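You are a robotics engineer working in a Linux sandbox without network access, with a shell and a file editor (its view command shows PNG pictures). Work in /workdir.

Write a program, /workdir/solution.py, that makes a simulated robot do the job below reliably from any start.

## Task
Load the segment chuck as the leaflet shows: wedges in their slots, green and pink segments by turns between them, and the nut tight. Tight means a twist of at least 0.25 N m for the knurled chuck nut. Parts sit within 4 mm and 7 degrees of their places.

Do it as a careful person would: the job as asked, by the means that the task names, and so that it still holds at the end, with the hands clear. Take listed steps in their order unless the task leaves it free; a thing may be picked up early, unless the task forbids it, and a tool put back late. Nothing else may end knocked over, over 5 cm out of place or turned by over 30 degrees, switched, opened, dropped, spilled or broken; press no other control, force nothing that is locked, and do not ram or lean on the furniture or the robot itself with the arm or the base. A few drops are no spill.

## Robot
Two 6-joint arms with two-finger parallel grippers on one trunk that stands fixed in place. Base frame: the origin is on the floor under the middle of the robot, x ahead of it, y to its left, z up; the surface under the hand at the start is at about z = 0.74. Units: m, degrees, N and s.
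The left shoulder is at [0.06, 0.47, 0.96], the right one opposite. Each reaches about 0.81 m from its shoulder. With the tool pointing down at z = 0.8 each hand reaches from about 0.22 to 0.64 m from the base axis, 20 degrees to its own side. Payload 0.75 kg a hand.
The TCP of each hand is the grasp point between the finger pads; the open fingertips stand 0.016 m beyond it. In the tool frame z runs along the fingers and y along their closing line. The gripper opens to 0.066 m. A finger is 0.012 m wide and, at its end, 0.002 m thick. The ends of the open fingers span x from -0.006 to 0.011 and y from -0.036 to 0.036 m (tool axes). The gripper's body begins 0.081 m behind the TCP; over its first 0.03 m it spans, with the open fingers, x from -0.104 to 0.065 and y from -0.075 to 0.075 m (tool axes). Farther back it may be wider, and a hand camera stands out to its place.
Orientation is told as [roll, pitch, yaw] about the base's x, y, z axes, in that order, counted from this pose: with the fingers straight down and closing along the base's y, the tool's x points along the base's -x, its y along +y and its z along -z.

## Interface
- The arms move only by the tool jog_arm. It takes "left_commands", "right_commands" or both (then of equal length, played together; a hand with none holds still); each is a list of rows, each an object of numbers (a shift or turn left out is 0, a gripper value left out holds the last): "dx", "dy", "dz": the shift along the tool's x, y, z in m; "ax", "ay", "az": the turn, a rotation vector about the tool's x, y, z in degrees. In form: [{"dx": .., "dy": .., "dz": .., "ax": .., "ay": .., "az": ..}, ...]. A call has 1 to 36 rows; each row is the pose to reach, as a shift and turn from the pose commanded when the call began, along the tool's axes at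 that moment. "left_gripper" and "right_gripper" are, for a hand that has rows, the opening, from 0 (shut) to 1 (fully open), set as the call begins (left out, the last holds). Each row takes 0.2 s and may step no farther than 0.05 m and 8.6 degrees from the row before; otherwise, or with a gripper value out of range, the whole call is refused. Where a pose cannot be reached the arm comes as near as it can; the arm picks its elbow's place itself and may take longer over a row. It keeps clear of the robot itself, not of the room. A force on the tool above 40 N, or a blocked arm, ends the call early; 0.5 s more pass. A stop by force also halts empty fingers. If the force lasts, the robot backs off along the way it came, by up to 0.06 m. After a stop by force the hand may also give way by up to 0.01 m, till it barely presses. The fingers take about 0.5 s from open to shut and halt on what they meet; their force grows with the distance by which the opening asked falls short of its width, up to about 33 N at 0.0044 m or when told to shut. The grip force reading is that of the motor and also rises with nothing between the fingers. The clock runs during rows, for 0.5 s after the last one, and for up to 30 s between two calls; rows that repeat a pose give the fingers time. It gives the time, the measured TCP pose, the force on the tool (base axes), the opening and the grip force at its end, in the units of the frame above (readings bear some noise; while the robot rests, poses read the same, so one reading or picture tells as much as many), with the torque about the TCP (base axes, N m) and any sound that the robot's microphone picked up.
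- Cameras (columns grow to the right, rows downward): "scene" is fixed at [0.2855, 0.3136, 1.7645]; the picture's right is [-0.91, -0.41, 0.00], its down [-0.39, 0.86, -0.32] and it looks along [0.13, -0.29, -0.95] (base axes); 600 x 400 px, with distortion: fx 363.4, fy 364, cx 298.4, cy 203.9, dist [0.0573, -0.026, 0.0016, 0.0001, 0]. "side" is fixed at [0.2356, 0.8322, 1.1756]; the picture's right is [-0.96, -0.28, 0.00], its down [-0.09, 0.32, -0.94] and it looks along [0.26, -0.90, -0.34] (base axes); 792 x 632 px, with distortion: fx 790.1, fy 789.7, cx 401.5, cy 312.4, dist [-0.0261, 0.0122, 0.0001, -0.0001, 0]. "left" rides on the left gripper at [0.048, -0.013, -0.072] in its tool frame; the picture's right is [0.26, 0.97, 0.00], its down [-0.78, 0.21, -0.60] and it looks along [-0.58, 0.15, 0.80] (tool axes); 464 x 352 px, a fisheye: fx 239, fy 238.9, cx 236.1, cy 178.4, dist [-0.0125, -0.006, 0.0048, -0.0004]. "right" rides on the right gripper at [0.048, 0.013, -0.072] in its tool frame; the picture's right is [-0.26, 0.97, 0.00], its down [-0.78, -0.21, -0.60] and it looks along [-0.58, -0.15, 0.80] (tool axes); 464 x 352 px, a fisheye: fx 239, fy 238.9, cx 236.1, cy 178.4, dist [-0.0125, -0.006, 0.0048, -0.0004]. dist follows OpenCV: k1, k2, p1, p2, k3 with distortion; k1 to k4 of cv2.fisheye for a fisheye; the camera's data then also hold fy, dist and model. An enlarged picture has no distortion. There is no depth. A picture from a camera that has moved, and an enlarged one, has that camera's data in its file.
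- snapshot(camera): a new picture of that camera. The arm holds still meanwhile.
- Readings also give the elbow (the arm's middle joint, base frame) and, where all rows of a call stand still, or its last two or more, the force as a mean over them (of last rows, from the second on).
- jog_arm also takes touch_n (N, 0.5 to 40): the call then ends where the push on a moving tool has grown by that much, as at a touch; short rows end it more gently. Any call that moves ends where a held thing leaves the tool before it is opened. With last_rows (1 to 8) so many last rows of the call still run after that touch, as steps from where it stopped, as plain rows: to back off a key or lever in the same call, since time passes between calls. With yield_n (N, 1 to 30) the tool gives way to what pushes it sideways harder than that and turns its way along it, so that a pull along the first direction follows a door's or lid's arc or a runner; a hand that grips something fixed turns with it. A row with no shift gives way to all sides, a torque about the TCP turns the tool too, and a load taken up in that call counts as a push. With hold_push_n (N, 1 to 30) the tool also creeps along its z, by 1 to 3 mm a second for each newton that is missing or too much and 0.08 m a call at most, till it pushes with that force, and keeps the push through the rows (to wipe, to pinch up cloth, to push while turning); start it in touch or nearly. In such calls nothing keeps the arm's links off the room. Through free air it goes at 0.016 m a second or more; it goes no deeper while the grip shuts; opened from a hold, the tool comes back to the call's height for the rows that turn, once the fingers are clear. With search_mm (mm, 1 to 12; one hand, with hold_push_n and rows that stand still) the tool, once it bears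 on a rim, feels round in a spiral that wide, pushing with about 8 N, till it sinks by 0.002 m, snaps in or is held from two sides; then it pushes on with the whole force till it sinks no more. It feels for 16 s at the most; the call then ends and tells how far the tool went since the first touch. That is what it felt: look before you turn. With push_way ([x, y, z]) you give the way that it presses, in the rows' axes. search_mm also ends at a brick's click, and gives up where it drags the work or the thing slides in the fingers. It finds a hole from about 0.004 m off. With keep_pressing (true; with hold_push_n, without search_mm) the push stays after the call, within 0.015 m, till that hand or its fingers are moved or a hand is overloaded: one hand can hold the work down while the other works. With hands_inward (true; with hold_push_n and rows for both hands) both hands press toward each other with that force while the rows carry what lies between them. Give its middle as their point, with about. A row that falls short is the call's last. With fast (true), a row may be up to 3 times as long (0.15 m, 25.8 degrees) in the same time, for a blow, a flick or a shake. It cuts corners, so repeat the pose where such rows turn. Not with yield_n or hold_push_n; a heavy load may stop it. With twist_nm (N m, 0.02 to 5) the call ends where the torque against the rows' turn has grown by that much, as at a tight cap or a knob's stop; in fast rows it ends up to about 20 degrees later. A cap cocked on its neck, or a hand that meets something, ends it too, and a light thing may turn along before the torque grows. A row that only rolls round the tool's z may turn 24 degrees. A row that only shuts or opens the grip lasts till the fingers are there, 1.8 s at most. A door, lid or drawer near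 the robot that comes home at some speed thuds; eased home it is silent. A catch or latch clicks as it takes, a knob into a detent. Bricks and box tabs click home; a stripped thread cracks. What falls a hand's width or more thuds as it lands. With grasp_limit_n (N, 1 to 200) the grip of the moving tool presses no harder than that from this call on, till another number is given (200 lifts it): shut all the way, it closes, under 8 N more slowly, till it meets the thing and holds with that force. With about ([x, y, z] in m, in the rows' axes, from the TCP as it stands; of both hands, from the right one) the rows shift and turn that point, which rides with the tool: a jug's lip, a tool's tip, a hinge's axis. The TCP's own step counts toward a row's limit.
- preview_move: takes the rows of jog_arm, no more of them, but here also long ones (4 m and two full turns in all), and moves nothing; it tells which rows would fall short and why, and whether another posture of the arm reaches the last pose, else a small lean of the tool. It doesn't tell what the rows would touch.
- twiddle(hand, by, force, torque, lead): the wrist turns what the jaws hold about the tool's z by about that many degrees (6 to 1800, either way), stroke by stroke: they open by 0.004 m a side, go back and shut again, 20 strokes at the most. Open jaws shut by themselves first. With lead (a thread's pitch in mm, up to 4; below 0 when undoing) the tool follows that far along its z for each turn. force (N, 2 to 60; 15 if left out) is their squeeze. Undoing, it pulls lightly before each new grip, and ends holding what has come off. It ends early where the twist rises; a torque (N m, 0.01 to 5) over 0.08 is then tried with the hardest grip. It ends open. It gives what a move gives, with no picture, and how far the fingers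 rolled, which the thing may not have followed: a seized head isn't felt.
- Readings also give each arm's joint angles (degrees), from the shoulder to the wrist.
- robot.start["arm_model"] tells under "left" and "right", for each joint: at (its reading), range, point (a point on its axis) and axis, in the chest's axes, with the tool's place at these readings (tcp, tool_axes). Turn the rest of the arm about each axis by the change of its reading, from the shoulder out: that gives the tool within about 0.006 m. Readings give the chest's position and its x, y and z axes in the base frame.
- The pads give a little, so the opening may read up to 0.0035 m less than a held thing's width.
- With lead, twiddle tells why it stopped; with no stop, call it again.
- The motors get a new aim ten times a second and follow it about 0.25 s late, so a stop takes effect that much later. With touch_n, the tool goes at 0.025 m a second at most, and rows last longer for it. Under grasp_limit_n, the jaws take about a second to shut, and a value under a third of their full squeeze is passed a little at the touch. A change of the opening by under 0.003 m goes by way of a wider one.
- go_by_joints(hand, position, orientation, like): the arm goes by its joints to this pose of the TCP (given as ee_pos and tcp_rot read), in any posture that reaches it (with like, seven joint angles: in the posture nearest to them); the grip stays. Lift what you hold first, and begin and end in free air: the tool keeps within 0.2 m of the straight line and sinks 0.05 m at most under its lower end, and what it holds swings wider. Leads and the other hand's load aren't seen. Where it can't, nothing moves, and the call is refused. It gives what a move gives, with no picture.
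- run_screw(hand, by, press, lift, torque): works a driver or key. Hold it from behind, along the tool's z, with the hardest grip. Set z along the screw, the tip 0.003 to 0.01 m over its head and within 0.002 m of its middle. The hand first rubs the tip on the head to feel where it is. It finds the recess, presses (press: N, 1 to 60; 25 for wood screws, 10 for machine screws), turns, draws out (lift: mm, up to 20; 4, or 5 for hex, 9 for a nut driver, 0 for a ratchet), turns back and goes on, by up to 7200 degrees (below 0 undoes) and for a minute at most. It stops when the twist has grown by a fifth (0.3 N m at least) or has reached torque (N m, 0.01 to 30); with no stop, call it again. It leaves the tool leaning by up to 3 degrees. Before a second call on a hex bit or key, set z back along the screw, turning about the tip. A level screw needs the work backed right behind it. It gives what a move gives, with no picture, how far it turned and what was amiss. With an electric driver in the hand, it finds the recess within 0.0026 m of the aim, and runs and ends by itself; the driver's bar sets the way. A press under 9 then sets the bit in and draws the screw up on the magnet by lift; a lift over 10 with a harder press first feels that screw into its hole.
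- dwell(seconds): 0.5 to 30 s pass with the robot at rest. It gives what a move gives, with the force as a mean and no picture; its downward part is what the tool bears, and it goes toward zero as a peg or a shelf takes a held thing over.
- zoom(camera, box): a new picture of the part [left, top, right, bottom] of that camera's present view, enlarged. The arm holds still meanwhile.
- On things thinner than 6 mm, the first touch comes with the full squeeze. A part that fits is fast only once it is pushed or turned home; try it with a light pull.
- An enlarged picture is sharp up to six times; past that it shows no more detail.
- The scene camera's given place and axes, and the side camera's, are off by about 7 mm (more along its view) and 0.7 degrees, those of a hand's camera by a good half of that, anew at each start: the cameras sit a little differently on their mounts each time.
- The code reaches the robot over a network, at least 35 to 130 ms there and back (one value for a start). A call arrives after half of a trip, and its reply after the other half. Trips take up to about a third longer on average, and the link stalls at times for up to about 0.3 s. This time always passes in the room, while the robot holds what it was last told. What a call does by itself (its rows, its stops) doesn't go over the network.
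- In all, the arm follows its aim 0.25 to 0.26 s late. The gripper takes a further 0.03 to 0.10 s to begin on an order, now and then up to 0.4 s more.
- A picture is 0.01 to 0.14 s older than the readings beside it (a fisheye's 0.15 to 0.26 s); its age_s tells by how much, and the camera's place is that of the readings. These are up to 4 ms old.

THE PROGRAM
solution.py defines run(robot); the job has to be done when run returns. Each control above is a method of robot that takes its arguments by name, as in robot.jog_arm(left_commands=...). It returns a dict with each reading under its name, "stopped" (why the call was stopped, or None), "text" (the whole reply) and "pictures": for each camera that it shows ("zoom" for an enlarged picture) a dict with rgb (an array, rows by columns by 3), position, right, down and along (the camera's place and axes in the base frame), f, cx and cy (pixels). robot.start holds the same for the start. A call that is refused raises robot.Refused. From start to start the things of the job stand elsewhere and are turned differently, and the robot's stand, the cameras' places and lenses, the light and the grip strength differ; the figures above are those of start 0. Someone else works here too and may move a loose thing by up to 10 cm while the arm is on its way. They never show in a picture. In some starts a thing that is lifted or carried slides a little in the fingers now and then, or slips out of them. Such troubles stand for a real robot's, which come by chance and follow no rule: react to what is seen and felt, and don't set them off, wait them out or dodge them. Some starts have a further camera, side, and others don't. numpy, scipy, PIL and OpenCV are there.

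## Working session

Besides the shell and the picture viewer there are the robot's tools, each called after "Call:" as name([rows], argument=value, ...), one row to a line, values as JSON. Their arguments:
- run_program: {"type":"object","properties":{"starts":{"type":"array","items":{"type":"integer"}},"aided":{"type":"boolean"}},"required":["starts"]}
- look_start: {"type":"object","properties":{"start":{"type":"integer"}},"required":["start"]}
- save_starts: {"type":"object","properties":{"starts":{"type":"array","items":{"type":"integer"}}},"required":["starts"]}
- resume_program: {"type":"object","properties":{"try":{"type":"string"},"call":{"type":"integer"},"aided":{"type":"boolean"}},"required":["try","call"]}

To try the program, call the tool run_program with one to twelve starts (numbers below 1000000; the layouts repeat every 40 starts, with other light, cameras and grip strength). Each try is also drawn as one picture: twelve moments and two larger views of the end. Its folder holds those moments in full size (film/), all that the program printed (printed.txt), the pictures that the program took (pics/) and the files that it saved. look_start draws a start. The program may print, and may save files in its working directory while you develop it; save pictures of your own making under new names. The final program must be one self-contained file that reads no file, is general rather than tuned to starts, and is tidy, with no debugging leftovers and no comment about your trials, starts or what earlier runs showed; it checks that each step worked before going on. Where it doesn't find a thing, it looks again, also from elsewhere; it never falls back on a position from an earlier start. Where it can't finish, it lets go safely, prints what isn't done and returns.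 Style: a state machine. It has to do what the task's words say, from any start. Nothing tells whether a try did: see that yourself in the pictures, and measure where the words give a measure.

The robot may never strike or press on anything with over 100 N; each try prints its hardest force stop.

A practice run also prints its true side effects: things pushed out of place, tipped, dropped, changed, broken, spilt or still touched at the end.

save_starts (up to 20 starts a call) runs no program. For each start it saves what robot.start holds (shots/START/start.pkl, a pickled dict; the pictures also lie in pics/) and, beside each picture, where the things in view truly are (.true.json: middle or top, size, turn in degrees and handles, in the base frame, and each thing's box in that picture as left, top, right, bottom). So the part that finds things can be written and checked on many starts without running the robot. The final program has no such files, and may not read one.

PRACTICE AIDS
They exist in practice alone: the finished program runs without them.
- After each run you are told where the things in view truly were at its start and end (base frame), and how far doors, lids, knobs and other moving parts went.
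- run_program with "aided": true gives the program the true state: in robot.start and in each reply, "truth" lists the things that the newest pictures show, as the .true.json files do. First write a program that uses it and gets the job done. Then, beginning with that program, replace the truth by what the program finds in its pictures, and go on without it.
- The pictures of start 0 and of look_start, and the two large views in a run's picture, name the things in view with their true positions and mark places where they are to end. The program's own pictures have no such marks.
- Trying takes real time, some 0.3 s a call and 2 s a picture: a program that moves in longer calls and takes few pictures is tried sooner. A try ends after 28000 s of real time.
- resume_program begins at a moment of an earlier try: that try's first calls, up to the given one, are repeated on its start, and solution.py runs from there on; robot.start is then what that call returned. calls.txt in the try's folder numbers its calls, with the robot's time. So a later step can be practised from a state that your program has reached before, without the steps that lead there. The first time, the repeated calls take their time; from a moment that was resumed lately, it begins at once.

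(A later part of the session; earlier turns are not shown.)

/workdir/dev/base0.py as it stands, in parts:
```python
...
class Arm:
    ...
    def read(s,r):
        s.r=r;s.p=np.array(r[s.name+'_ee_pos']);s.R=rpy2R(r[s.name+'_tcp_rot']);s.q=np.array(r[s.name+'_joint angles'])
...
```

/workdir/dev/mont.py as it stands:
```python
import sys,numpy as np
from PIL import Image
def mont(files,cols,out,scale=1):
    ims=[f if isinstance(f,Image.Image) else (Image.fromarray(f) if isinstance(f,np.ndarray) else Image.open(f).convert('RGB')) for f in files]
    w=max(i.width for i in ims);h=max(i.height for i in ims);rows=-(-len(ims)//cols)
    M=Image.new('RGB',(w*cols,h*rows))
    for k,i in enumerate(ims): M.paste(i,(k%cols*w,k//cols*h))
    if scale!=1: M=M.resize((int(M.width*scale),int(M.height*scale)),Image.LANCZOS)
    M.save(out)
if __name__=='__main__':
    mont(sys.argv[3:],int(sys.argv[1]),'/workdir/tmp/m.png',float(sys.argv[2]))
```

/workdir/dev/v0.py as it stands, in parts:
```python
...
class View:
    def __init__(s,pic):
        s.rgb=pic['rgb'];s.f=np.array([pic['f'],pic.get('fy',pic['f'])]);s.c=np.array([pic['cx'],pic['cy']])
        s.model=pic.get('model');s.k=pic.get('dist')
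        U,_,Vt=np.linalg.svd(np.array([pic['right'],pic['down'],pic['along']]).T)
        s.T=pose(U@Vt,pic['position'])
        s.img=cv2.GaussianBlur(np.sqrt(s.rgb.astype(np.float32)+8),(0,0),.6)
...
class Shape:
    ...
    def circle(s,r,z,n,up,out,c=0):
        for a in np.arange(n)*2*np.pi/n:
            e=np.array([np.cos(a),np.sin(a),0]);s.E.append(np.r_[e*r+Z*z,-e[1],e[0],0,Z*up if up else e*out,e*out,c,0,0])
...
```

View /workdir/tmp/m.png

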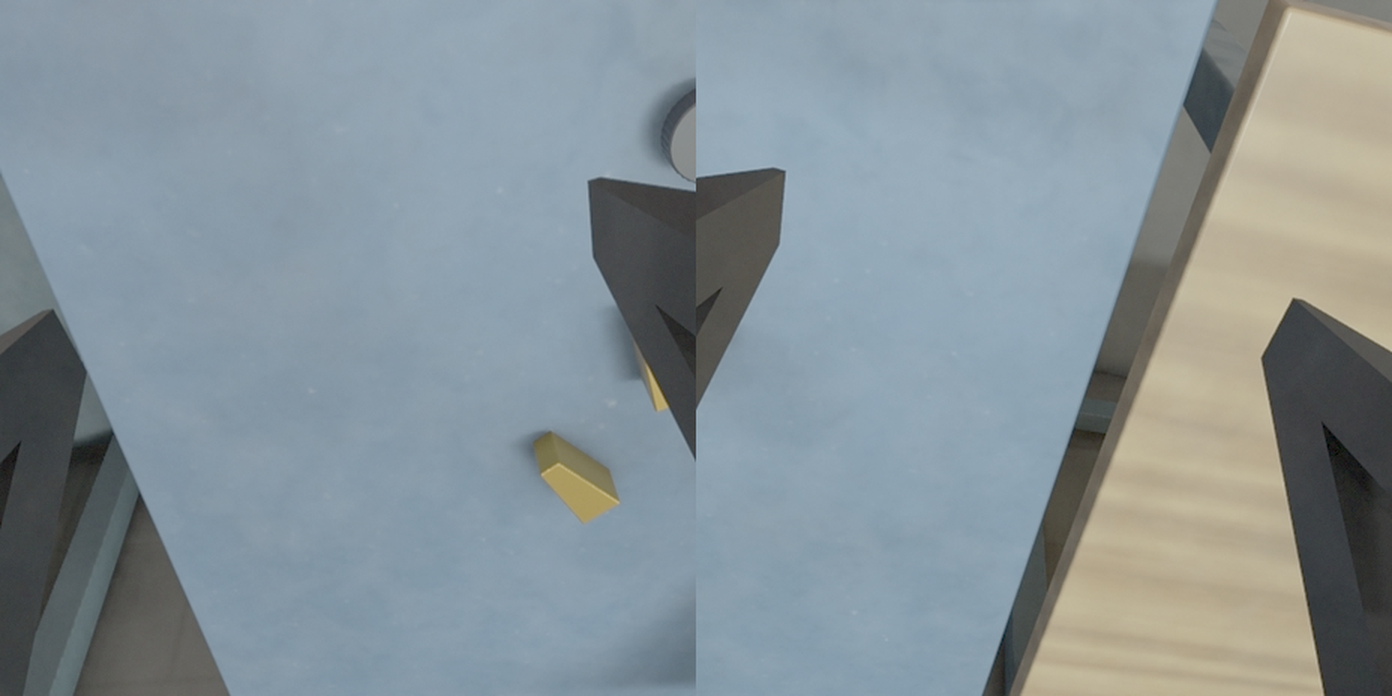

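```bash
mkdir -p /workdir/src; cd /workdir; cat > src/a_geom.py <<'E'
import itertools
from collections import namedtuple

import cv2
import numpy as np
from scipy.spatial.transform import Rotation

MM = 1e-3
DEG = np.pi / 180
UP = np.array([0.0, 0.0, 1.0])
TABLE_Z = 0.74


# ---------------------------------------------------------------- poses

def rot(vector):
    return cv2.Rodrigues(np.asarray(vector, float))[0]


def rot_vector(R):
    return Rotation.from_matrix(R).as_rotvec()


def pose(p=(0, 0, 0), R=None):
    T = np.eye(4)
    T[:3, 3] = p
    if R is not None:
        T[:3, :3] = R
    return T


def flat_pose(x, y, yaw=0.0, z=TABLE_Z):
    return pose((x, y, z), rot(UP * yaw))


def inverse(T):
    return pose(-T[:3, :3].T @ T[:3, 3], T[:3, :3].T)


def apply(T, points):
    return np.asarray(points) @ T[:3, :3].T + T[:3, 3]


def shifted(T, shift):
    return pose(T[:3, 3] + shift, T[:3, :3])


def nudged(T, step):
    """T after a shift and a turn (six numbers) along its own axes."""
    return T @ pose(step[:3], rot(step[3:]))


def difference(A, B):
    """The step along A's axes that leads from A to B."""
    D = inverse(A) @ B
    return np.r_[D[:3, 3], rot_vector(D[:3, :3])]


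def blend(A, B, share):
    return nudged(A, difference(A, B) * share)


def yaw_of(T):
    return np.arctan2(T[1, 0], T[0, 0])


def norm(v):
    return np.linalg.norm(v, axis=-1)


def unit(v):
    return v / np.maximum(norm(v), 1e-12)[..., None]


def wrap(angle, period=2 * np.pi):
    return (angle + period / 2) % period - period / 2


def heading(angle):
    return np.stack([np.cos(angle), np.sin(angle), 0 * angle], -1)


E
cat > src/b_shapes.py <<'E'
# ---------------------------------------------------------------- shapes

class Shape:
    """A thing's visible edges and the convex solids that it is made of, in its own frame."""

    def __init__(self, spacing):
        self.spacing = spacing
        self.edges = np.zeros((0, 14))   # point, direction, two face normals, chamfer, rounded
        self.cylinders = []              # radius, bottom, top
        self.solids = []                 # face normals, face offsets, corners
        self.basin = None                # inner radius, height of a rim round a hollow

    def add_edge(self, a, b, face_a, face_b, chamfer=0.0, rounded=False):
        count = max(1, round(norm(b - a) / self.spacing))
        points = a + np.outer((np.arange(count) + 0.5) / count, b - a)
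        rest = np.r_[unit(b - a), face_a, face_b, chamfer, rounded]
        self.edges = np.r_[self.edges, np.c_[points, np.tile(rest, (count, 1))]]

    def add_circle(self, radius, z, flat, side, chamfer=0.0):
        """flat is +1 for a top edge, 0 for a foot; side is +1 for an outer wall, -1 for a bore."""
        count = max(20, round(2 * np.pi * radius / self.spacing))
        angles = np.arange(count) * 2 * np.pi / count
        out = heading(angles)
        face = np.tile(UP * flat, (count, 1)) if flat else out * side
        self.edges = np.r_[self.edges, np.c_[out * radius + UP * z, heading(angles + np.pi / 2), face,
                                             out * side, np.full(count, chamfer), np.zeros(count)]]

    def add_solid(self, low, high):
        """The solid between two level polygons that run anticlockwise; gives its side normals."""
        sides = unit(np.cross(np.roll(low, -1, 0) - low, high - low))
        normals = np.r_[sides, [UP, -UP]]
        offsets = np.r_[(sides * low).sum(1), high[0, 2], -low[0, 2]]
        self.solids.append((normals, offsets, np.r_[low, high]))
        return sides

    def add_prism(self, outline, bottom, top, chamfer=0.0, sides=None, floor=False):
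        low, high = (np.c_[outline, np.full(len(outline), z)] for z in (bottom, top))
        normals = self.add_solid(low, high)
        for i in range(len(low)) if sides is None else sides:
            j = (i + 1) % len(low)
            self.add_edge(high[i], high[j], UP, normals[i], chamfer)
            self.add_edge(low[i], low[j], normals[i] if floor else -UP, normals[i], 0 if floor else chamfer)
            if not floor:
                rounded = normals[i - 1] @ normals[i] > 0.9
                self.add_edge(low[i], high[i], normals[i - 1], normals[i], 0 if rounded else chamfer, rounded)

    def add_cylinder(self, radius, bottom, top, chamfer, solid=True):
        self.add_circle(radius, top, 1, 1, chamfer)
        self.add_circle(radius, bottom, 0, 1)
        self.cylinders.append((radius, bottom, top - chamfer))
        if solid:
            ring = heading(np.arange(20) * np.pi / 10) * radius
            self.add_solid(ring + UP * bottom, ring + UP * top)

    @property
    def corners(self):
        return np.concatenate([solid[2] for solid in self.solids])

    def facing_edges(self, eye):
        """Points, directions and, on the outline, outward normals of the edges that face the eye."""
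        E = self.edges
        points, along, a, b, chamfer = E[:, :3], E[:, 3:6], E[:, 6:9], E[:, 9:12], E[:, 12:13]
        sight = unit(eye - points)
        sees_a, sees_b = (a * sight).sum(1) > 0, (b * sight).sum(1) > 0
        outline = sees_a ^ sees_b
        keep = np.where(E[:, 13] > 0, outline, sees_a | sees_b)
        out = unit(np.cross(along, sight))
        out *= np.sign((out * (a + b)).sum(1))[:, None]
        share = np.where(outline, (out * (a - b)).sum(1) > 0, 0.5)[:, None]
        points = points - chamfer * (share * b + (1 - share) * a)
        found = [np.c_[points, along, out * (outline | ((a * b).sum(1) > 0.999))[:, None]][keep]]
        for radius, bottom, top in self.cylinders:
            if norm(eye[:2]) > radius:
                for sign in (-1, 1):
                    side = heading(np.arctan2(eye[1], eye[0]) + sign * np.arccos(radius / norm(eye[:2])))
                    zs = np.arange(bottom + self.spacing / 2, top, self.spacing)
                    found.append(np.c_[side * radius + np.outer(zs, UP), np.tile(np.r_[UP, side], (len(zs), 1))])
        found = np.concatenate(found)
        return found[:, :3], found[:, 3:6], found[:, 6:]

    def hides(self, points, eye, margin):
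        """Which points the shape, grown by the margin, hides from the eye."""
        sight = unit(eye - points)
        reach = norm(eye - points)
        start = points + sight * 1.5 * MM
        hidden = np.zeros(len(points), bool)
        for normals, offsets, _ in self.solids:
            slope = sight @ normals.T
            t = (offsets + margin - start @ normals.T) / np.where(abs(slope) < 1e-9, 1e-9, slope)
            hidden |= np.where(slope < 0, t, 0).max(1) < np.minimum(np.where(slope >= 0, t, 9).min(1), reach)
        if self.basin:
            inner, top = self.basin
            rise = np.maximum(sight[:, 2], 1e-6)
            at_top = norm((start + sight * ((top - start[:, 2]) / rise)[:, None])[:, :2])
            inside = norm(points[:, :2]) < inner + MM
            beyond = norm(points[:, :2]) > CHUCK_RADIUS + MM
            hidden |= (points[:, 2] < top - 3 * MM) & np.where(inside, at_top > inner + MM,
                                                               beyond & (at_top < CHUCK_RADIUS))
        return hidden

    def distance(self, points):
        """A lower bound of each point's distance from the shape; below zero inside it."""
        gaps = [(points @ normals.T - offsets).max(1) for normals, offsets, _ in self.solids]
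        if self.basin:
            inner, top = self.basin
            radius = norm(points[:, :2])
            gaps.append(np.max([inner - radius, radius - CHUCK_RADIUS, points[:, 2] - top], 0))
            gaps.append(np.maximum(radius - CHUCK_RADIUS, points[:, 2] - FLOOR))
        return np.min(gaps, 0)


CHUCK_RADIUS = 0.100
FLOOR, STAR_TOP, RIM_TOP, STUD_TOP = 0.0163, 0.0283, 0.038, 0.094
HEIGHT = {"chuck": STUD_TOP, "wedge": 0.030, "green": 0.085, "pink": 0.085,
          "plate": 0.026, "collar": 0.009, "nut": 0.019}


def chuck_shape():
    shape = Shape(3.5 * MM)
    shape.add_cylinder(CHUCK_RADIUS, MM, RIM_TOP, 2 * MM, solid=False)
    shape.add_circle(0.092, RIM_TOP, 1, -1, 1.6 * MM)
    shape.add_circle(0.092, FLOOR, 0, -1)
    shape.basin = (0.092, RIM_TOP)
    hub = []
    for k in range(6):
        this, following = (rot(UP * n * np.pi / 3)[:2, :2] for n in (k, k + 1))
        land = [this @ (0.0377, 0.0077), this @ (0.0668, 0.0115),
                following @ (0.0668, -0.0115), following @ (0.0377, -0.0077)]
        shape.add_prism(land, FLOOR, STAR_TOP, sides=range(3), floor=True)
        hub += [this @ (0.0377, -0.0077), land[0]]
    shape.add_prism(hub, FLOOR, STAR_TOP, sides=range(0, 12, 2), floor=True)
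    shape.add_cylinder(0.0059, STAR_TOP, STUD_TOP, MM)
    return shape


def wedge_shape():
    shape = Shape(2.5 * MM)
    shape.add_prism([(-0.0255, -0.0065), (0.0255, -0.0133), (0.0255, 0.0133), (-0.0255, 0.0065)],
                    0, HEIGHT["wedge"], 0.4 * MM)
    return shape


def segment_shape():
    shape = Shape(3 * MM)
    angles = np.linspace(-1, 1, 9) * np.arcsin(0.032 / 0.088)
    arc = heading(angles)[:, :2] * 0.088 + (0.0131 - 0.088, 0)
    shape.add_prism([(-0.0131, -0.0237), *arc, (-0.0131, 0.0237)], 0, HEIGHT["green"], 0.5 * MM)
    return shape


def ring_shape(steps, bore, spacing):
    shape = Shape(spacing)
    for radius, bottom, top in steps:
        shape.add_cylinder(radius, bottom, top, 0.8 * MM)
    shape.add_circle(bore, steps[-1][2], 1, -1, 0.8 * MM)
    return shape


def finger_shape(side, p=(0.0056, -0.0056, 0.0155, 0.0019, 0.42, 0.42, 0.03, 0.33)):
    """A finger in the tool frame, with its tip on the closing plane; side is the sign of its y."""
    def outline(rise):
        near, far = p[0] + p[4] * rise, p[1] - p[5] * rise
        inner, outer = side * p[6] * rise, side * (p[3] + p[7] * rise)
        low, high = sorted((inner, outer))
        return np.array([(x, y, p[2] - rise) for x, y in ((far, low), (near, low), (near, high), (far, high))])

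    shape = Shape(1.5 * MM)
    tip, middle = outline(0.0), outline(0.035)
    normals = shape.add_solid(outline(0.06), tip)
    for i in range(4):
        shape.add_edge(tip[i], tip[(i + 1) % 4], UP, normals[i])
        shape.add_edge(tip[i], middle[i], normals[i - 1], normals[i])
    root = outline(0.06)
    shape.add_solid(root - UP * 0.04, root)
    return shape


SHAPES = {
    "chuck": chuck_shape(), "wedge": wedge_shape(), "green": segment_shape(), "pink": segment_shape(),
    "plate": ring_shape([(0.056, 0.0004, 0.008), (0.019, 0.008, 0.026)], 0.0063, 3 * MM),
    "collar": ring_shape([(0.015, 0.0004, 0.009)], 0.0064, 1.5 * MM),
    "nut": ring_shape([(0.0212, 0.006, 0.019)], 0.0061, 2 * MM),
}
FINGERS = {side: finger_shape(side) for side in (-1, 1)}


class Body:
    """A shape at a pose."""

    def __init__(self, kind, T, shape=None):
        self.kind = kind
        self.T = T
        self.shape = shape or SHAPES[kind]

    @property
    def middle(self):
        return apply(self.T, UP * HEIGHT[self.kind] / 2)

    def at(self, T):
        return Body(self.kind, T, self.shape)


def finger_bodies(tool, gap):
    return [Body("finger", tool @ pose((0, side * gap / 2, 0)), FINGERS[side]) for side in (-1, 1)]


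E
cat > dev/ld.py <<'E'
import glob,sys,pickle,json,os
sys.path.insert(0,'/workdir/dev')
from mont import mont
for _f in sorted(glob.glob('/workdir/src/[a-y]_*.py')): exec(compile(open(_f).read(),_f,'exec'))
np.set_printoptions(linewidth=200,suppress=True,precision=2)
KIND={'chuck body':'chuck','brass wedge':'wedge','coarse grinding segment':'green','fine grinding segment':'pink','clamp plate':'plate','thrust collar':'collar','knurled chuck nut':'nut'}
def truth(s): return [Body(KIND[t['name']],flat_pose(*t['centre'][:2],t['yaw']*DEG)) for t in json.load(open(f'/workdir/shots/{s%40}/pics/000_scene.true.json'))['things']]
def overlay(view,camera,bodies,others=(),k=2,gamma=.7):
    im=cv2.resize((255*(view.rgb/255.)**gamma).astype(np.uint8),None,fx=k,fy=k,interpolation=cv2.INTER_CUBIC)
    for b in bodies:
        P,_,_=visible_edges(view,camera,b,list(bodies)+list(others))
        if len(P):
            for p in view.project(apply(inverse(camera)@b.T,P)):
                cv2.circle(im,tuple(int(round(x)) for x in ((p+.5)*k-.5)),1,(255,0,255) if b.kind!='finger' else (0,255,255),-1)
    return im
def rpy2R(r): return Rotation.from_euler('xyz',r,degrees=True).as_matrix()@np.diag([-1.,1,-1])
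def toolof(r,a): return pose(r[a+'_ee_pos'],rpy2R(r[a+'_tcp_rot']))
E
cat > src/c_view.py <<'E'
# ---------------------------------------------------------------- pictures and pose fitting

class View:
    """One picture with its lens and the camera's pose as it was told."""

    def __init__(self, picture):
        self.rgb = np.ascontiguousarray(picture["rgb"])
        self.focus = np.array([picture["f"], picture.get("fy", picture["f"])])
        self.centre = np.array([picture["cx"], picture["cy"]])
        self.model = picture.get("model")
        self.k = picture.get("dist")
        self.size = np.array(self.rgb.shape[1::-1])
        u, _, vt = np.linalg.svd(np.array([picture["right"], picture["down"], picture["along"]]).T)
        self.told = pose(picture["position"], u @ vt)
        self.tones = cv2.GaussianBlur(np.sqrt(self.rgb.astype(np.float32) + 8), (0, 0), 0.6)

    def project(self, X):
        k = self.k
        if self.model == "fisheye":
            radius = norm(X[..., :2]) + 1e-12
            angle = np.arctan2(radius, X[..., 2])
            a2 = np.minimum(angle * angle, 2.5)
            x = X[..., :2] * (angle * (1 + a2 * (k[0] + a2 * (k[1] + a2 * (k[2] + a2 * k[3])))) / radius)[..., None]
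        else:
            x = X[..., :2] / np.maximum(X[..., 2:], 1e-3)
            if self.model:
                a, b = x[..., 0], x[..., 1]
                r2 = np.minimum(a * a + b * b, 1.5)
                x = x * (1 + r2 * (k[0] + r2 * (k[1] + r2 * k[4])))[..., None] + np.stack(
                    [2 * k[2] * a * b + k[3] * (r2 + 2 * a * a), k[2] * (r2 + 2 * b * b) + 2 * k[3] * a * b], -1)
        return x * self.focus + self.centre

    def rays(self, pixels):
        """Unit directions, in the camera's frame, of what these pixels show."""
        x = (pixels - self.centre) / self.focus
        for _ in range(6):
            if self.model == "fisheye":
                angle = norm(x)[..., None] + 1e-9
                rays = np.concatenate([x * np.sin(angle) / angle, np.cos(angle)], -1)
            else:
                rays = unit(np.concatenate([x, np.ones_like(x[..., :1])], -1))
            x = x + (pixels - self.project(rays)) / self.focus
        return rays

    def on_plane(self, camera, pixels, z):
        rays = self.rays(pixels) @ camera[:3, :3].T
        return camera[:3, 3] + rays * ((z - camera[2, 3]) / np.minimum(rays[..., 2:], -1e-3))

    def shows(self, pixels, border=3):
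        inside = ((pixels > border) & (pixels < self.size - 1 - border)).all(-1)
        if self.model == "fisheye":
            inside &= norm((pixels - self.centre) / self.focus) < 0.98
        return inside

    def edge_candidates(self, pixels, normals, reach):
        """Offsets along each normal, and strengths, of the strongest edges near each pixel."""
        offsets = np.arange(-reach - 1, reach + 1.1, 0.5)
        line = pixels[:, None] + offsets[None, :, None] * normals[:, None]
        aside = (normals[:, ::-1] * (-1, 1))[:, None]
        profile = sum(sample(self.tones, line + aside * n, cv2.INTER_CUBIC) for n in (-1.2, 0, 1.2)) / 3
        slope = norm(profile[:, 2:] - profile[:, :-2])
        before, here, after = slope[:, :-2], slope[:, 1:-1], slope[:, 2:]
        strength = np.where((here > before) & (here >= after), here, 0)
        place = offsets[2:-2] + 0.25 * (before - after) / np.minimum(before - 2 * here + after, -1e-6)
        best = np.argsort(-strength, 1)[:, :4]
        strength = np.take_along_axis(strength, best, 1)
        return np.where(strength > 0, np.take_along_axis(place, best, 1), 0), strength


def sample(image, pixels, method=cv2.INTER_LINEAR):
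    """Values of an image at a grid (rows, columns, 2) of pixels."""
    return cv2.remap(image, pixels.astype(np.float32), None, method, borderMode=cv2.BORDER_REPLICATE)


def unhidden(points, eye, bodies, own=None):
    """Which of these points (base frame) no body hides from the eye."""
    free = np.ones(len(points), bool)
    for other in bodies:
        back = inverse(other.T)
        margin = -0.3 * MM if other is own else 1.2 * MM if other.kind == "finger" else 0.2 * MM
        free[free] = ~other.shape.hides(apply(back, points[free]), apply(back, eye), margin)
    return free


def visible_edges(view, camera, body, bodies):
    points, along, out = body.shape.facing_edges(apply(inverse(body.T), camera[:3, 3]))
    keep = view.shows(view.project(apply(inverse(camera) @ body.T, points)))
    others = [b for b in bodies if b is not body and not (b.kind == body.kind == "finger")]
    keep[keep] = unhidden(apply(body.T, points[keep]), camera[:3, 3], [body] + others, body)
    return points[keep], along[keep], out[keep]


def image_normals(view, X, along):
    pixels = view.project(X)
    return pixels, unit(view.project(X + along * 1e-4) - pixels)[:, ::-1] * (1, -1)


Fit = namedtuple("Fit", "camera bodies support counts covariance")
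STEP_DOWN = (7, 5, 3.5, 2.5, 2.5)
EDGE_FLOOR, EDGE_FULL = 0.12, 0.8


def fit_edges(view, camera, camera_spread, bodies, spreads, blockers=(), reaches=STEP_DOWN, anchors=None):
    """Moves the camera and the bodies until their edges lie on the picture's.

    A spread is a matrix whose columns are the steps (see nudged) that count as one standard deviation
    from the anchor; the anchors are the camera's pose and the bodies' poses, the given ones by default.
    """
    anchors = anchors or [camera] + [b.T for b in bodies]
    spreads = [camera_spread] + list(spreads)
    poses = [camera] + [b.T for b in bodies]
    ends = np.cumsum([0] + [s.shape[1] for s in spreads])
    blocks = [slice(a, b) for a, b in zip(ends, ends[1:])]
    x = np.concatenate([np.linalg.pinv(s) @ difference(a, T) for s, a, T in zip(spreads, anchors, poses)])
    for turn, reach in enumerate(reaches):
        placed = [b.at(T) for b, T in zip(bodies, poses[1:])]
        if turn in (0, len(reaches) - 2):
            edges = [visible_edges(view, poses[0], b, placed + list(blockers)) for b in placed]
        matches = {}
        for i, (points, along, _) in enumerate(edges):
            if len(points):
                T = inverse(poses[0]) @ poses[i + 1]
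                pixels, normals = image_normals(view, apply(T, points), along @ T[:3, :3].T)
                matches[i] = (points, pixels, normals, *view.edge_candidates(pixels, normals, reach))
        support, counts = np.zeros(len(bodies)), np.zeros(len(bodies))
        for width in np.array([0.5, 0.4, 0.3]) * reach:
            H, g = np.eye(len(x)), -x.copy()
            for i, (points, pixels, normals, offsets, strength) in matches.items():
                T = inverse(poses[0]) @ poses[i + 1]
                X = apply(T, points)
                now = view.project(X)
                slope = np.stack([((view.project(X + e * 1e-5) - now) * normals).sum(1) for e in np.eye(3)], 1) / 1e-5
                miss = offsets - ((now - pixels) * normals).sum(1)[:, None]
                trust = np.clip((strength - EDGE_FLOOR) / (EDGE_FULL - EDGE_FLOOR), 0, 1)
                trust *= 0.5 + 0.5 * strength / (strength.max(1, keepdims=True) + 1e-9)
                weight = trust * np.exp(-0.5 * (miss / width) ** 2)
                support[i], counts[i] = np.sqrt(weight.max(1)).mean(), len(points)
                weight /= weight.sum(1, keepdims=True) + 0.15
                weight /= 4 * (0.3 + (0.4 * width) ** 2 + (0.2 * MM * norm(slope)[:, None]) ** 2)
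                local = slope @ T[:3, :3]
                J = np.zeros((len(points), len(x)))
                J[:, blocks[0]] = -np.c_[slope, np.cross(X, slope)] @ spreads[0]
                J[:, blocks[i + 1]] = np.c_[local, np.cross(points, local)] @ spreads[i + 1]
                H += J.T @ (J * weight.sum(1)[:, None])
                g += J.T @ (weight * miss).sum(1)
            step = np.linalg.solve(H, g)
            x += step
            poses = [nudged(T, s @ step[block]) for T, s, block in zip(poses, spreads, blocks)]
    covariance = camera_spread @ np.linalg.inv(H)[blocks[0], blocks[0]] @ camera_spread.T
    return Fit(poses[0], [b.at(T) for b, T in zip(bodies, poses[1:])], support, counts, covariance)


def spread(shift, turn, about=(0, 0, 0)):
    """A spread of so much shift and so much turn (a number or one for each axis) about a point."""
    S = np.diag(np.r_[np.broadcast_to(shift, 3), np.broadcast_to(turn, 3)].astype(float))
    S[:3, 3:] = np.cross(about, S[3:, 3:].T).T
    return S[:, abs(S).sum(0) > 0]


FIXED = np.zeros((6, 0))


E
cat > dev/finger.py <<'E'
from ld import *
from scipy.optimize import least_squares
D=[]
for s in (6,16,24,28):
    L=pickle.load(open(f'/workdir/runs/006_start{s}/log.pkl','rb'))
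    for e in L:
        if e['kind']=='jog': last=e
        elif e.get('tag')=='finger':
            a=e['cam'];V=View(list(e['r']['pictures'].values())[0]);D.append((s,a,V,inverse(toolof(last['r'],a))@V.told,last['r'][a+'_finger_gap']))
for s,a,V,M,g in D[:10]: print(a,g,M[:3,3]*1e3,rot_vector(M[:3,:3]))
ims=[]
for s,a,V,M,g in [D[i] for i in (20,21,22,23,24,26)]:
    B=finger_bodies(np.eye(4),g)
    f=fit_edges(V,M,spread(4*MM,.4*DEG),B,[FIXED]*2,reaches=(20,14,10,7,5,3,3))
    print(difference(M,f.camera)*[1e3,1e3,1e3,57,57,57],f.support)
    ims.append(overlay(V,f.camera,f.bodies,k=1.3,gamma=.5))
mont(ims,3,'/workdir/tmp/m.png')
E
cd dev; python3 finger.py
```

```text
right 0.066 [ 48.25  11.31 -72.52] [-0.45 -0.58  1.76]
right 0.066 [ 48.25  11.31 -72.52] [-0.45 -0.58  1.76]
right 0.0401 [ 48.27  11.21 -72.43] [-0.45 -0.58  1.76]
right 0.0201 [ 48.47  11.42 -72.63] [-0.45 -0.58  1.76]
right 0.0 [ 48.37  11.31 -72.53] [-0.45 -0.58  1.76]
left 0.0659 [ 47.85 -12.83 -72.69] [-0.54 -0.42  1.26]
left 0.0659 [ 47.85 -12.83 -72.69] [-0.54 -0.42  1.26]
left 0.0402 [ 47.88 -12.96 -72.88] [-0.54 -0.42  1.27]
left 0.0198 [ 47.78 -12.86 -72.89] [-0.54 -0.42  1.26]
left 0.0 [ 47.78 -12.86 -72.79] [-0.54 -0.42  1.26]
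[-0.45 -1.15  1.72 -0.13  0.11  0.58] [0.48 0.46]
[ 0.87  0.29 -0.28 -0.06  0.06  0.37] [0.42 0.41]
[ 0.41 -1.2   8.01  0.26  0.27  0.69] [0.34 0.5 ]
[ 0.73 -3.74 12.32 -0.29  0.52 -0.22] [0.37 0.59]
[ 3.96 -1.37 -1.86  0.2   0.3  -0.05] [0.43 0.55]
[-1.14 -0.34  1.61  0.1   0.04 -0.32] [0.26 0.25]
```

View /workdir/tmp/m.png

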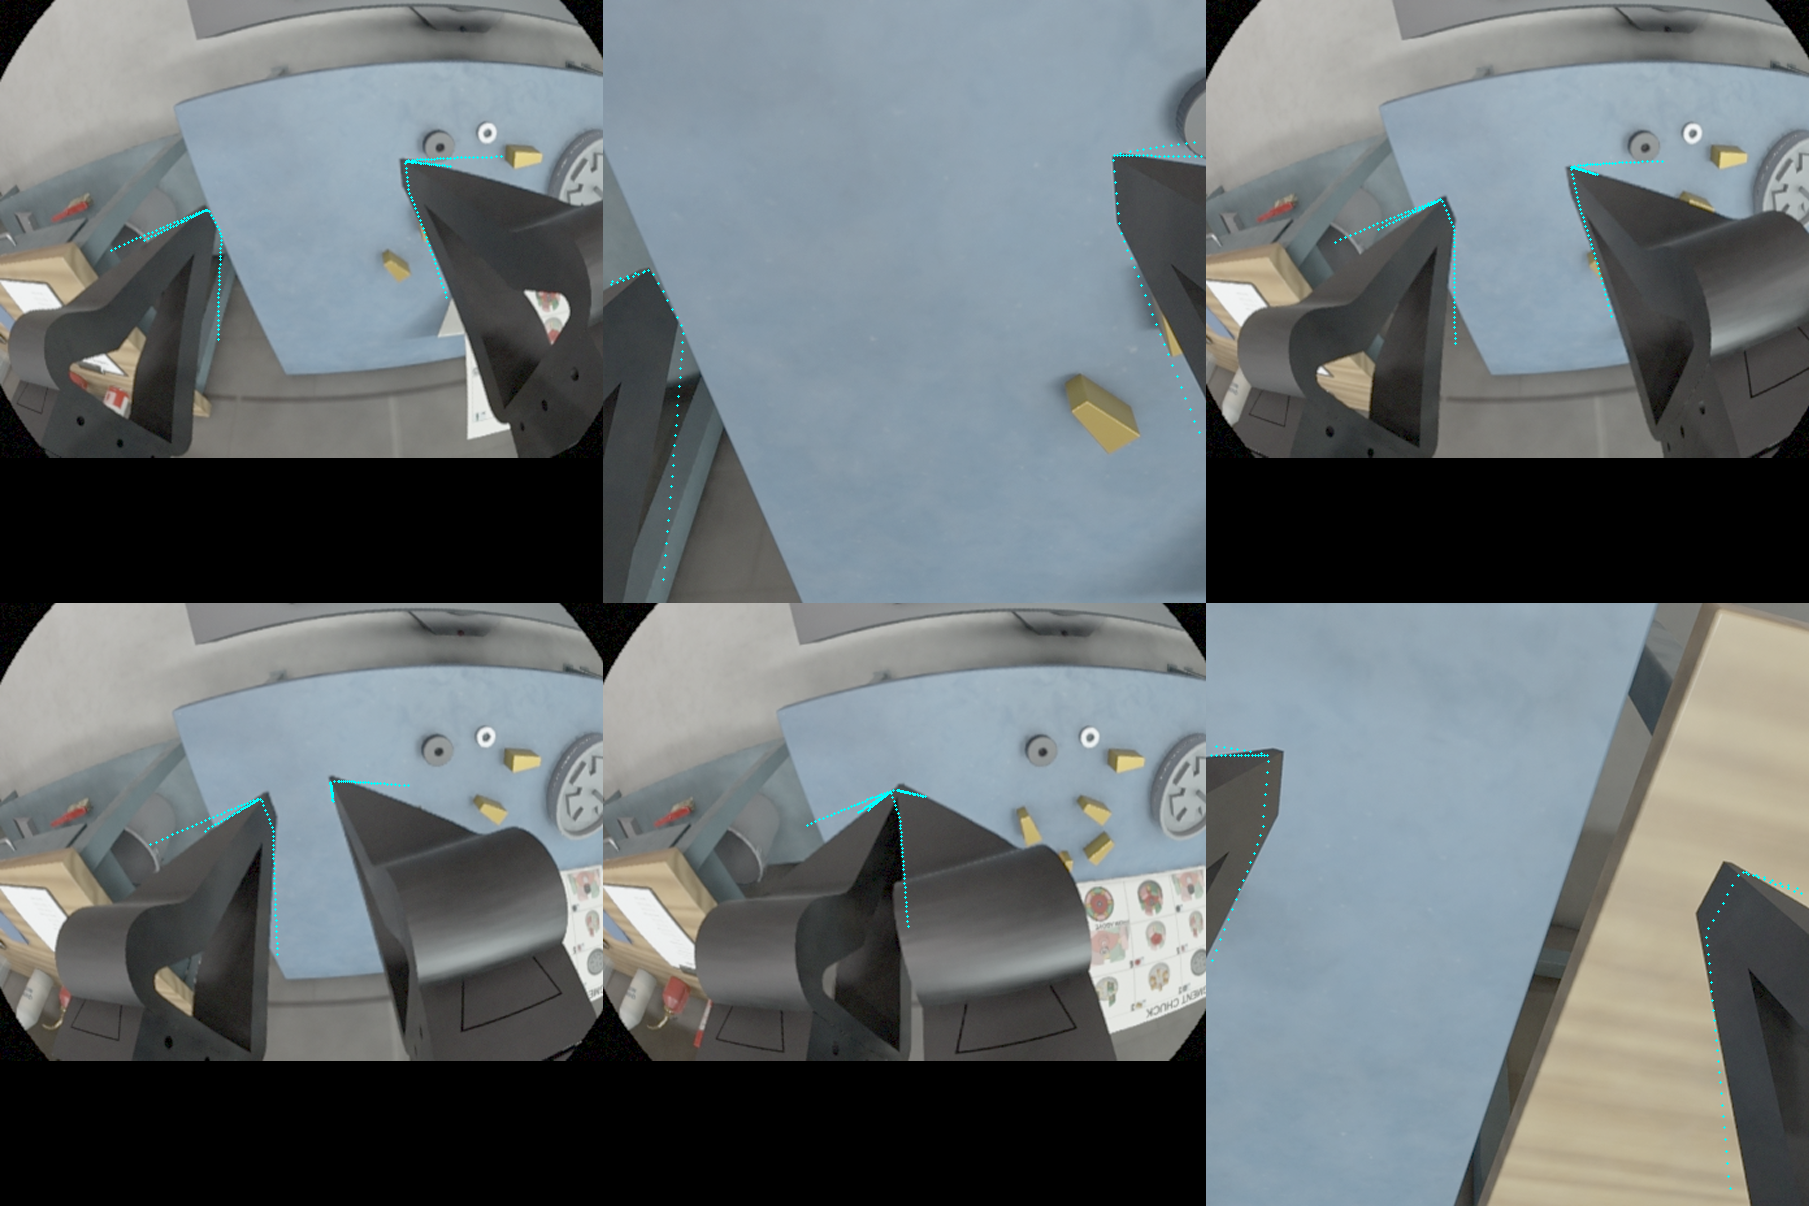

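```bash
cd /workdir/dev; cat > t.py <<'E'
from ld import *
ims=[]
for a in('left','right'):
    I=[];Ms=[]
    for s in range(40):
        d=pickle.load(open(f'/workdir/shots/{s}/start.pkl','rb'));V=View(d['pictures'][a]);I.append(V.rgb);M=inverse(toolof(d,a))@V.told;Ms.append(np.r_[M[:3,3]*1e3,rot_vector(M[:3,:3])/DEG,V.focus,V.centre,V.k*100,d[a+'_finger_gap']*1e3])
    print(np.mean(Ms,0),'\n',np.std(Ms,0))
    ims.append((255*(np.mean(I,0)/255)**.6).astype(np.uint8))
mont(ims,2,'/workdir/tmp/m.png',1.6)
E
python3 t.py
```

```text
[ 48.27 -12.87 -72.75 -31.16 -23.99  72.44 239.   238.9  236.1  178.4   -1.25  -0.6    0.48  -0.04  65.99] 
 [0.48 0.36 0.16 0.06 0.06 0.06 0.   0.   0.   0.   0.   0.   0.   0.   0.16]
[ 48.56  12.79 -72.32 -25.69 -33.38 100.8  239.   238.9  236.1  178.4   -1.25  -0.6    0.48  -0.04  65.97] 
 [0.91 0.92 0.16 0.07 0.06 0.07 0.   0.   0.   0.   0.   0.   0.   0.   0.17]
```

View /workdir/tmp/m.png

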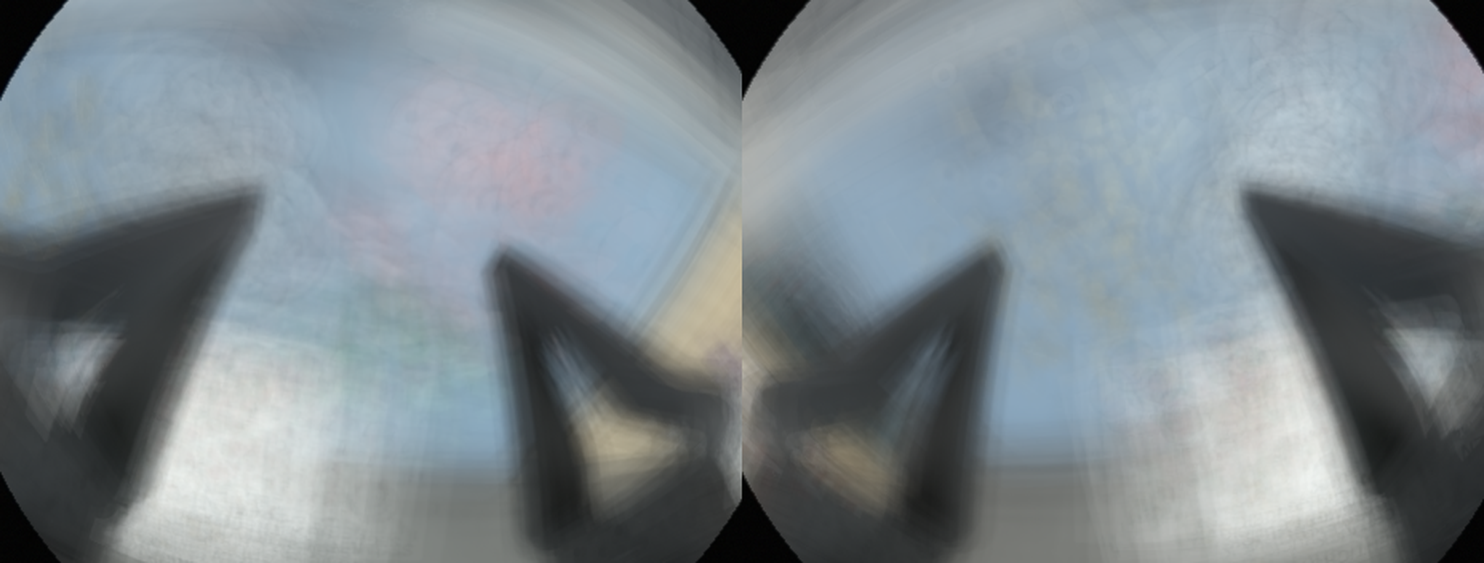

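```bash
cd /workdir/dev; cat > finger.py <<'E'
from ld import *
from scipy.optimize import least_squares
D=[];cams={}
for s in (6,16,24,28):
    L=pickle.load(open(f'/workdir/runs/006_start{s}/log.pkl','rb'))
    for e in L:
        if e['kind']=='jog': last=e
        elif e.get('tag')=='finger':
            a=e['cam'];V=View(list(e['r']['pictures'].values())[0]);M=inverse(toolof(last['r'],a))@V.told
            cams.setdefault((s,a),(len(cams),M));D.append((cams[s,a][0],V,cams[s,a][1],last['r'][a+'_finger_gap']))
def lines(p,side,gap):
    def outline(rise):
        near, far = p[0] + p[4] * rise, p[1] - p[5] * rise
        inner, outer = side * (p[6] * rise+p[8]+gap/2), side * (p[3] + p[7] * rise+p[8]+gap/2)
        low, high = sorted((inner, outer))
        return np.array([(x, y, p[2] - rise) for x, y in ((far, low), (near, low), (near, high), (far, high))])
    a,b=outline(0),outline(.04);E=[]
    N=unit(np.cross(np.roll(b,-1,0)-b,a-b))
    for i in range(4):
        for (u,v,n1,n2,n) in((a[i],a[(i+1)%4],UP,N[i],2+5*(i%2==0)),(a[i],b[i],N[i-1],N[i],20)):
            t=(np.arange(n)+.5)/n;E.append(np.c_[u+t[:,None]*(v-u),np.tile(np.r_[unit(v-u),n1,n2],(n,1))])
    return np.concatenate(E)
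sc=np.r_[1e-3,1e-3,1e-3,1e-3,.02,.02,.02,.02,1e-3]
p0=np.array((0.006, -0.006, 0.016, 0.002, 0.3, 0.33, 0.09, 0.33,0))
x=np.zeros(9+6*len(cams))
def cam(x,i,M): return nudged(M,x[9+6*i:15+6*i]*np.r_[[MM]*3,[.2*DEG]*3])
for reach in (16,12,9,7,5,4,3,2.5,2.5):
    Mt=[];p=p0+x[:9]*sc
    for i,V,M,g in D:
        if g<.03: continue
        C=cam(x,i,M);T=inverse(C)
        for side in(-1,1):
            E=lines(p,side,g);v=C[:3,3]-E[:,:3];sil=((E[:,6:9]*v).sum(1)>0)^((E[:,9:]*v).sum(1)>0)
            u,n=image_normals(V,apply(T,E[:,:3]),E[:,3:6]@T[:3,:3].T);sil&=V.shows(u,8)
            if not sil.any(): continue
            r=reach*V.focus[0]/239 if reach>4 else reach
            o,s=V.edge_candidates(u[sil],n[sil],round(r));j=(s*np.exp(-.5*(o/r)**2)).argmax(1);k=np.arange(len(j));ok=s[k,j]>.4
            Mt.append((i,V,M,g,side,np.where(sil)[0][ok],(u[sil]+n[sil]*o[k,j][:,None])[ok],n[sil][ok]))
    def res(x):
        p=p0+x[:9]*sc;c={}
        out=[x[9:]/np.tile([2.5,2.5,2.5,1.2,1.2,1.2],len(cams))*2,x[:9]/[3,3,.3,2,10,10,10,10,1]]
        for i,V,M,g,side,idx,m,n in Mt:
            if side not in c: c[side]=lines(p,side,0)[:,:3]
            out.append(((V.project(apply(inverse(cam(x,i,M)),c[side][idx]+[0,side*g/2,0]))-m)*n).sum(1))
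        return np.concatenate(out)
    r=least_squares(res,x,loss='cauchy',f_scale=reach/4,max_nfev=6);x=r.x
print(list(np.round(p0+x[:9]*sc,5)),np.median(abs(r.fun)),np.percentile(abs(r.fun),90));print(x[9:].reshape(-1,6))
for i,V,M,g,side,idx,m,n in Mt[:12]:
    p=p0+x[:9]*sc;print(i,g,side,V.model,np.round(((V.project(apply(inverse(cam(x,i,M)),lines(p,side,g)[idx,:3]))-m)*n).sum(1)[::3],1))
E
python3 finger.py
```

```text
[np.float64(0.00787), np.float64(-0.00224), np.float64(0.01597), np.float64(0.00157), np.float64(0.21125), np.float64(0.33044), np.float64(0.08958), np.float64(0.407), np.float64(0.00028)] 0.19956947903625832 0.6691609321455726
[[-2.32 -0.46  1.94 -0.15 -0.66  2.06]
 [ 2.77  0.03  0.26  0.1   0.   -1.53]
 [ 0.44  4.27 -1.34  0.08 -0.13  0.11]
 [-4.6   0.63  2.47 -1.09 -3.12 -1.44]
 [ 0.73 -1.21 -2.11  0.57  0.15 -0.37]
 [ 0.94  0.46 -7.21  1.35 -2.93 -3.01]
 [ 0.09  4.21  0.42 -2.24 -0.25  1.  ]
 [ 1.97 -0.83  1.89 -0.18  0.15 -2.12]]
0 0.066 -1 fisheye [-0.1  0.1  0.5  1.1  0.1  0.2 -0.1  0.6  0.5  0.9 -1.   0.5  0.3 -0.  -0.1]
0 0.066 1 fisheye [-0.3 -0.   0.2 -0.2 -0.1 -0.1  0.2  0.1  0.  -0.4 -0.2 -0.  -0.1  0.1  0.   0.2  0.2]
0 0.066 -1 None [ 0.1 -0.3  0.1  0.1  0.1 -0.3 -0.9 -1.2 -1.5 -1.8]
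0 0.066 1 None [ 0.1  0.4  0.7  0.  -0. ]
0 0.0401 -1 fisheye [ 0.1  0.4  0.   0.3  0.1 -0.   0.2 -0.1  0.4  0.2  0.1  0.  -0.   0.   0. ]
0 0.0401 1 fisheye [-0.6 -0.6 -0.5  0.4  0.5  0.4  0.3  0.3  0.1 -0.3 -0.1 -0.2  0.1 -0.1 -0.1  0.   0. ]
1 0.0659 -1 fisheye [-0.1  0.1  0.  -0.   0.   0.1 -0.1 -0.5  1.   0.7  0.8  0.6  0.5  0.2  0.4  0.5  0.2]
1 0.0659 1 fisheye [-0.1 -0.3 -0.4 -0.3  0.4 -0.3 -0.2 -0.3 -0.2  0.3 -0.1  0.   0.2  0.1  0.1 -0.2]
1 0.0659 -1 None [-0.4 -0.2 -0.4 -0.6 -0.5]
1 0.0659 1 None [-0.  -0.2 -0.2 -0.4  0.2  0.  -0.3 -0.2 -0.2  0.   0.1]
1 0.0402 -1 fisheye [-0.2 -0.1 -0.1 -0.1 -0.1  0.   0.   0.  -0.  -0.3 -0.1 -0.1 -0.3 -0.2  0.2 -0.1  0.2]
1 0.0402 1 fisheye [-0.5 -0.8 -0.8  0.2  0.2  0.3  0.2  0.3  0.1  0.4  0.3  0.5  0.4 -0.1  0.  -0. ]
```

```bash
cd /workdir; python3 - <<'E'
s=open('src/b_shapes.py').read()
a=s.index('def finger_shape');b=s.index('SHAPES = {')
s=s[:a]+'''def finger_outline(side, rise):
    """A finger's section so far behind its tip; side is the sign of its y, and y = 0 is the pad."""
    near, far = 0.0079 + 0.211 * rise, -0.0022 - 0.33 * rise
    low, high = sorted((side * (0.0003 + 0.09 * rise), side * (0.0019 + 0.407 * rise)))
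    return np.array([(x, y, FINGERTIP - rise) for x, y in ((far, low), (near, low), (near, high), (far, high))])


def finger_shape(side):
    shape = Shape(1.5 * MM)
    tip, middle = finger_outline(side, 0.0), finger_outline(side, 0.04)
    normals = shape.add_solid(finger_outline(side, 0.055), tip)
    for i in range(4):
        shape.add_edge(tip[i], tip[(i + 1) % 4], UP, normals[i], rounded=True)
        shape.add_edge(tip[i], middle[i], normals[i - 1], normals[i], rounded=True)
    root = finger_outline(side, 0.06) + np.outer((-1, 1, 1, -1), (0.007, 0, 0)) + UP * 0.014
    shape.add_solid(root - UP * 0.05, root)
    return shape


'''+s[b:]
s=s.replace("CHUCK_RADIUS = 0.100\n","FINGERTIP = 0.016\nCHUCK_RADIUS = 0.100\n")
open('src/b_shapes.py','w').write(s)
s=open('src/c_view.py').read()
s+='''def search_shift(view, camera, bodies, blockers, shifts, blur, count=1):
    """The camera's poses, of those shifted by the given steps, at which the most edges agree."""
    points, along = [], []
    for body in bodies:
        p, t, _ = visible_edges(view, camera, body, list(bodies) + list(blockers))
        points.append(apply(inverse(camera) @ body.T, p))
        along.append(t @ (camera[:3, :3].T @ body.T[:3, :3]).T)
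    points, along = np.concatenate(points), np.concatenate(along)
    if len(points) < 10:
        return [camera]
    stride = 1 + len(points) // 350
    points, along = points[::stride], along[::stride]
    normals = image_normals(view, points, along)[1]
    gx, gy = (cv2.Sobel(view.tones, -1, *d, scale=1 / 8) for d in ((1, 0), (0, 1)))
    field = np.dstack([(gx * gx - gy * gy).sum(2), (2 * gx * gy).sum(2)])
    field /= (norm(field) + 0.05)[..., None]
    field = cv2.GaussianBlur(field, (0, 0), blur)
    wanted = np.c_[normals[:, 0] ** 2 - normals[:, 1] ** 2, 2 * normals[:, 0] * normals[:, 1]]
    pixels = view.project(points[None] - (shifts @ camera[:3, :3])[:, None])
    scores = ((sample(field, pixels) * wanted).sum(2) * view.shows(pixels)).sum(1)
    found = []
    for _ in range(count):
        best = shifts[scores.argmax()]
        found.append(shifted(camera, best))
        scores[norm(shifts - best) < 0.3 * norm(shifts).max()] = -np.inf
    return found


def grid(half_widths, steps):
    axes = [np.arange(-round(w / s), round(w / s) + 1) * s
            for w, s in zip(np.broadcast_to(half_widths, 3), np.broadcast_to(steps, 3))]
    return np.array(list(itertools.product(*axes)))


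def find_mount(view, mount, gap):
    """The hand camera's true pose in the tool frame, from the outline of the fingers."""
    fingers = finger_bodies(np.eye(4), gap)
    starts = search_shift(view, mount, fingers, [], grid(7 * MM, MM), 1.5, 3)
    fits = [fit_edges(view, start, spread(3 * MM, 0.2 * DEG), fingers, [FIXED] * 2, reaches=(5, 4, 3, 2.5, 2.5),
                      anchors=[mount] + [f.T for f in fingers]) for start in starts]
    return max(fits, key=lambda fit: fit.support.sum())


'''
open('src/c_view.py','w').write(s)
E
cd dev; cat > t.py <<'E'
from ld import *
import time
out=[];t0=time.time()
for a in('left','right'):
    for s in range(40):
        d=pickle.load(open(f'/workdir/shots/{s}/start.pkl','rb'));V=View(d['pictures'][a]);M=inverse(toolof(d,a))@V.told
        f=find_mount(V,M,d[a+'_finger_gap']);out.append(np.r_[(f.camera[:3,3]-M[:3,3])*1e3,difference(M,f.camera)[3:]/DEG,f.support,np.sqrt(np.diag(f.covariance)[:3])*1e3])
out=np.array(out);print(time.time()-t0);print(out[:40].mean(0),out[40:].mean(0),out.std(0),out.min(0),out.max(0),sep='\n');print(out[[46,6,56,16,64,24,68,28]])
for s in (6,16,24,28):
    L=pickle.load(open(f'/workdir/runs/006_start{s}/log.pkl','rb'))
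    for e in L:
        if e['kind']=='jog': last=e
        elif e.get('tag')=='finger' and e['kind']=='snap' and last['r'][e['cam']+'_finger_gap']>.03:
            a=e['cam'];V=View(list(e['r']['pictures'].values())[0]);M=inverse(toolof(last['r'],a))@V.told
            f=find_mount(V,M,last['r'][a+'_finger_gap']);print(s,a,np.r_[(f.camera[:3,3]-M[:3,3])*1e3,difference(M,f.camera)[3:]/DEG,f.support])
E
python3 t.py
```

```text
6.929497241973877
[ 0.88 -0.2  -0.49 -0.02  0.   -0.08  0.97  0.98  0.36  0.32  0.35]
[-0.89  0.36 -0.06 -0.04  0.02  0.06  0.97  0.97  0.35  0.31  0.34]
[2.96 2.05 3.12 0.05 0.03 0.17 0.02 0.01 0.01 0.01 0.02]
[-6.02 -4.49 -6.1  -0.16 -0.08 -0.37  0.93  0.92  0.33  0.28  0.31]
[6.76 5.78 7.27 0.12 0.1  0.35 0.99 0.99 0.38 0.34 0.38]
[[-0.29 -2.6   2.13 -0.04 -0.03  0.32  0.96  0.92  0.35  0.3   0.33]
 [ 0.6   2.61  0.91 -0.    0.05 -0.14  0.98  0.97  0.35  0.31  0.34]
 [-2.67 -0.3  -3.22 -0.05  0.01  0.04  0.98  0.99  0.35  0.32  0.34]
 [-3.61 -4.49  2.16 -0.04 -0.07 -0.16  0.99  0.97  0.34  0.31  0.34]
 [ 2.09  1.21 -0.73 -0.01  0.04 -0.02  0.98  0.99  0.36  0.32  0.36]
 [ 4.16 -1.44 -5.33  0.02  0.01 -0.31  0.96  0.97  0.38  0.34  0.38]
 [-3.81 -0.65 -2.23 -0.14  0.01  0.15  0.96  0.95  0.35  0.32  0.34]
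 [ 0.38  1.94  2.66 -0.05  0.06 -0.21  0.95  0.95  0.35  0.3   0.33]]
6 right [-0.17 -2.66  1.89 -0.03 -0.    0.27  0.84  0.98]
6 right [ 0.15 -2.58  1.02  0.03  0.    0.18  0.89  0.98]
6 left [ 0.47  2.8   0.62 -0.01  0.07 -0.15  0.98  0.93]
6 left [ 0.82  2.81 -0.08  0.03  0.01 -0.13  0.98  0.93]
16 right [-2.62 -0.25 -3.42 -0.05  0.03  0.04  0.88  0.99]
16 right [-2.05 -0.17 -4.42 -0.02  0.03  0.07  0.93  0.99]
16 left [-3.6  -4.65  2.08 -0.05 -0.04 -0.1   0.96  0.94]
16 left [-3.56 -4.68  1.7  -0.04 -0.06 -0.12  0.96  0.93]
24 right [ 2.12  1.33 -0.83 -0.02  0.05 -0.06  0.79  0.99]
24 right [ 2.31  1.41 -0.83  0.05  0.05  0.04  0.95  0.99]
24 left [ 4.02 -1.06 -5.34  0.02  0.01 -0.32  0.97  0.97]
24 left [ 3.98 -0.95 -5.17  0.03 -0.03 -0.22  0.95  0.98]
28 right [-3.9  -1.01 -2.45 -0.11  0.01  0.13  0.88  0.97]
28 right [-4.43 -0.81 -2.31 -0.09  0.03  0.13  0.9   0.99]
28 left [-0.04  2.18  2.36 -0.    0.06 -0.23  0.97  0.94]
28 left [ 0.07  2.1   2.08  0.    0.04 -0.11  0.89  0.91]
```

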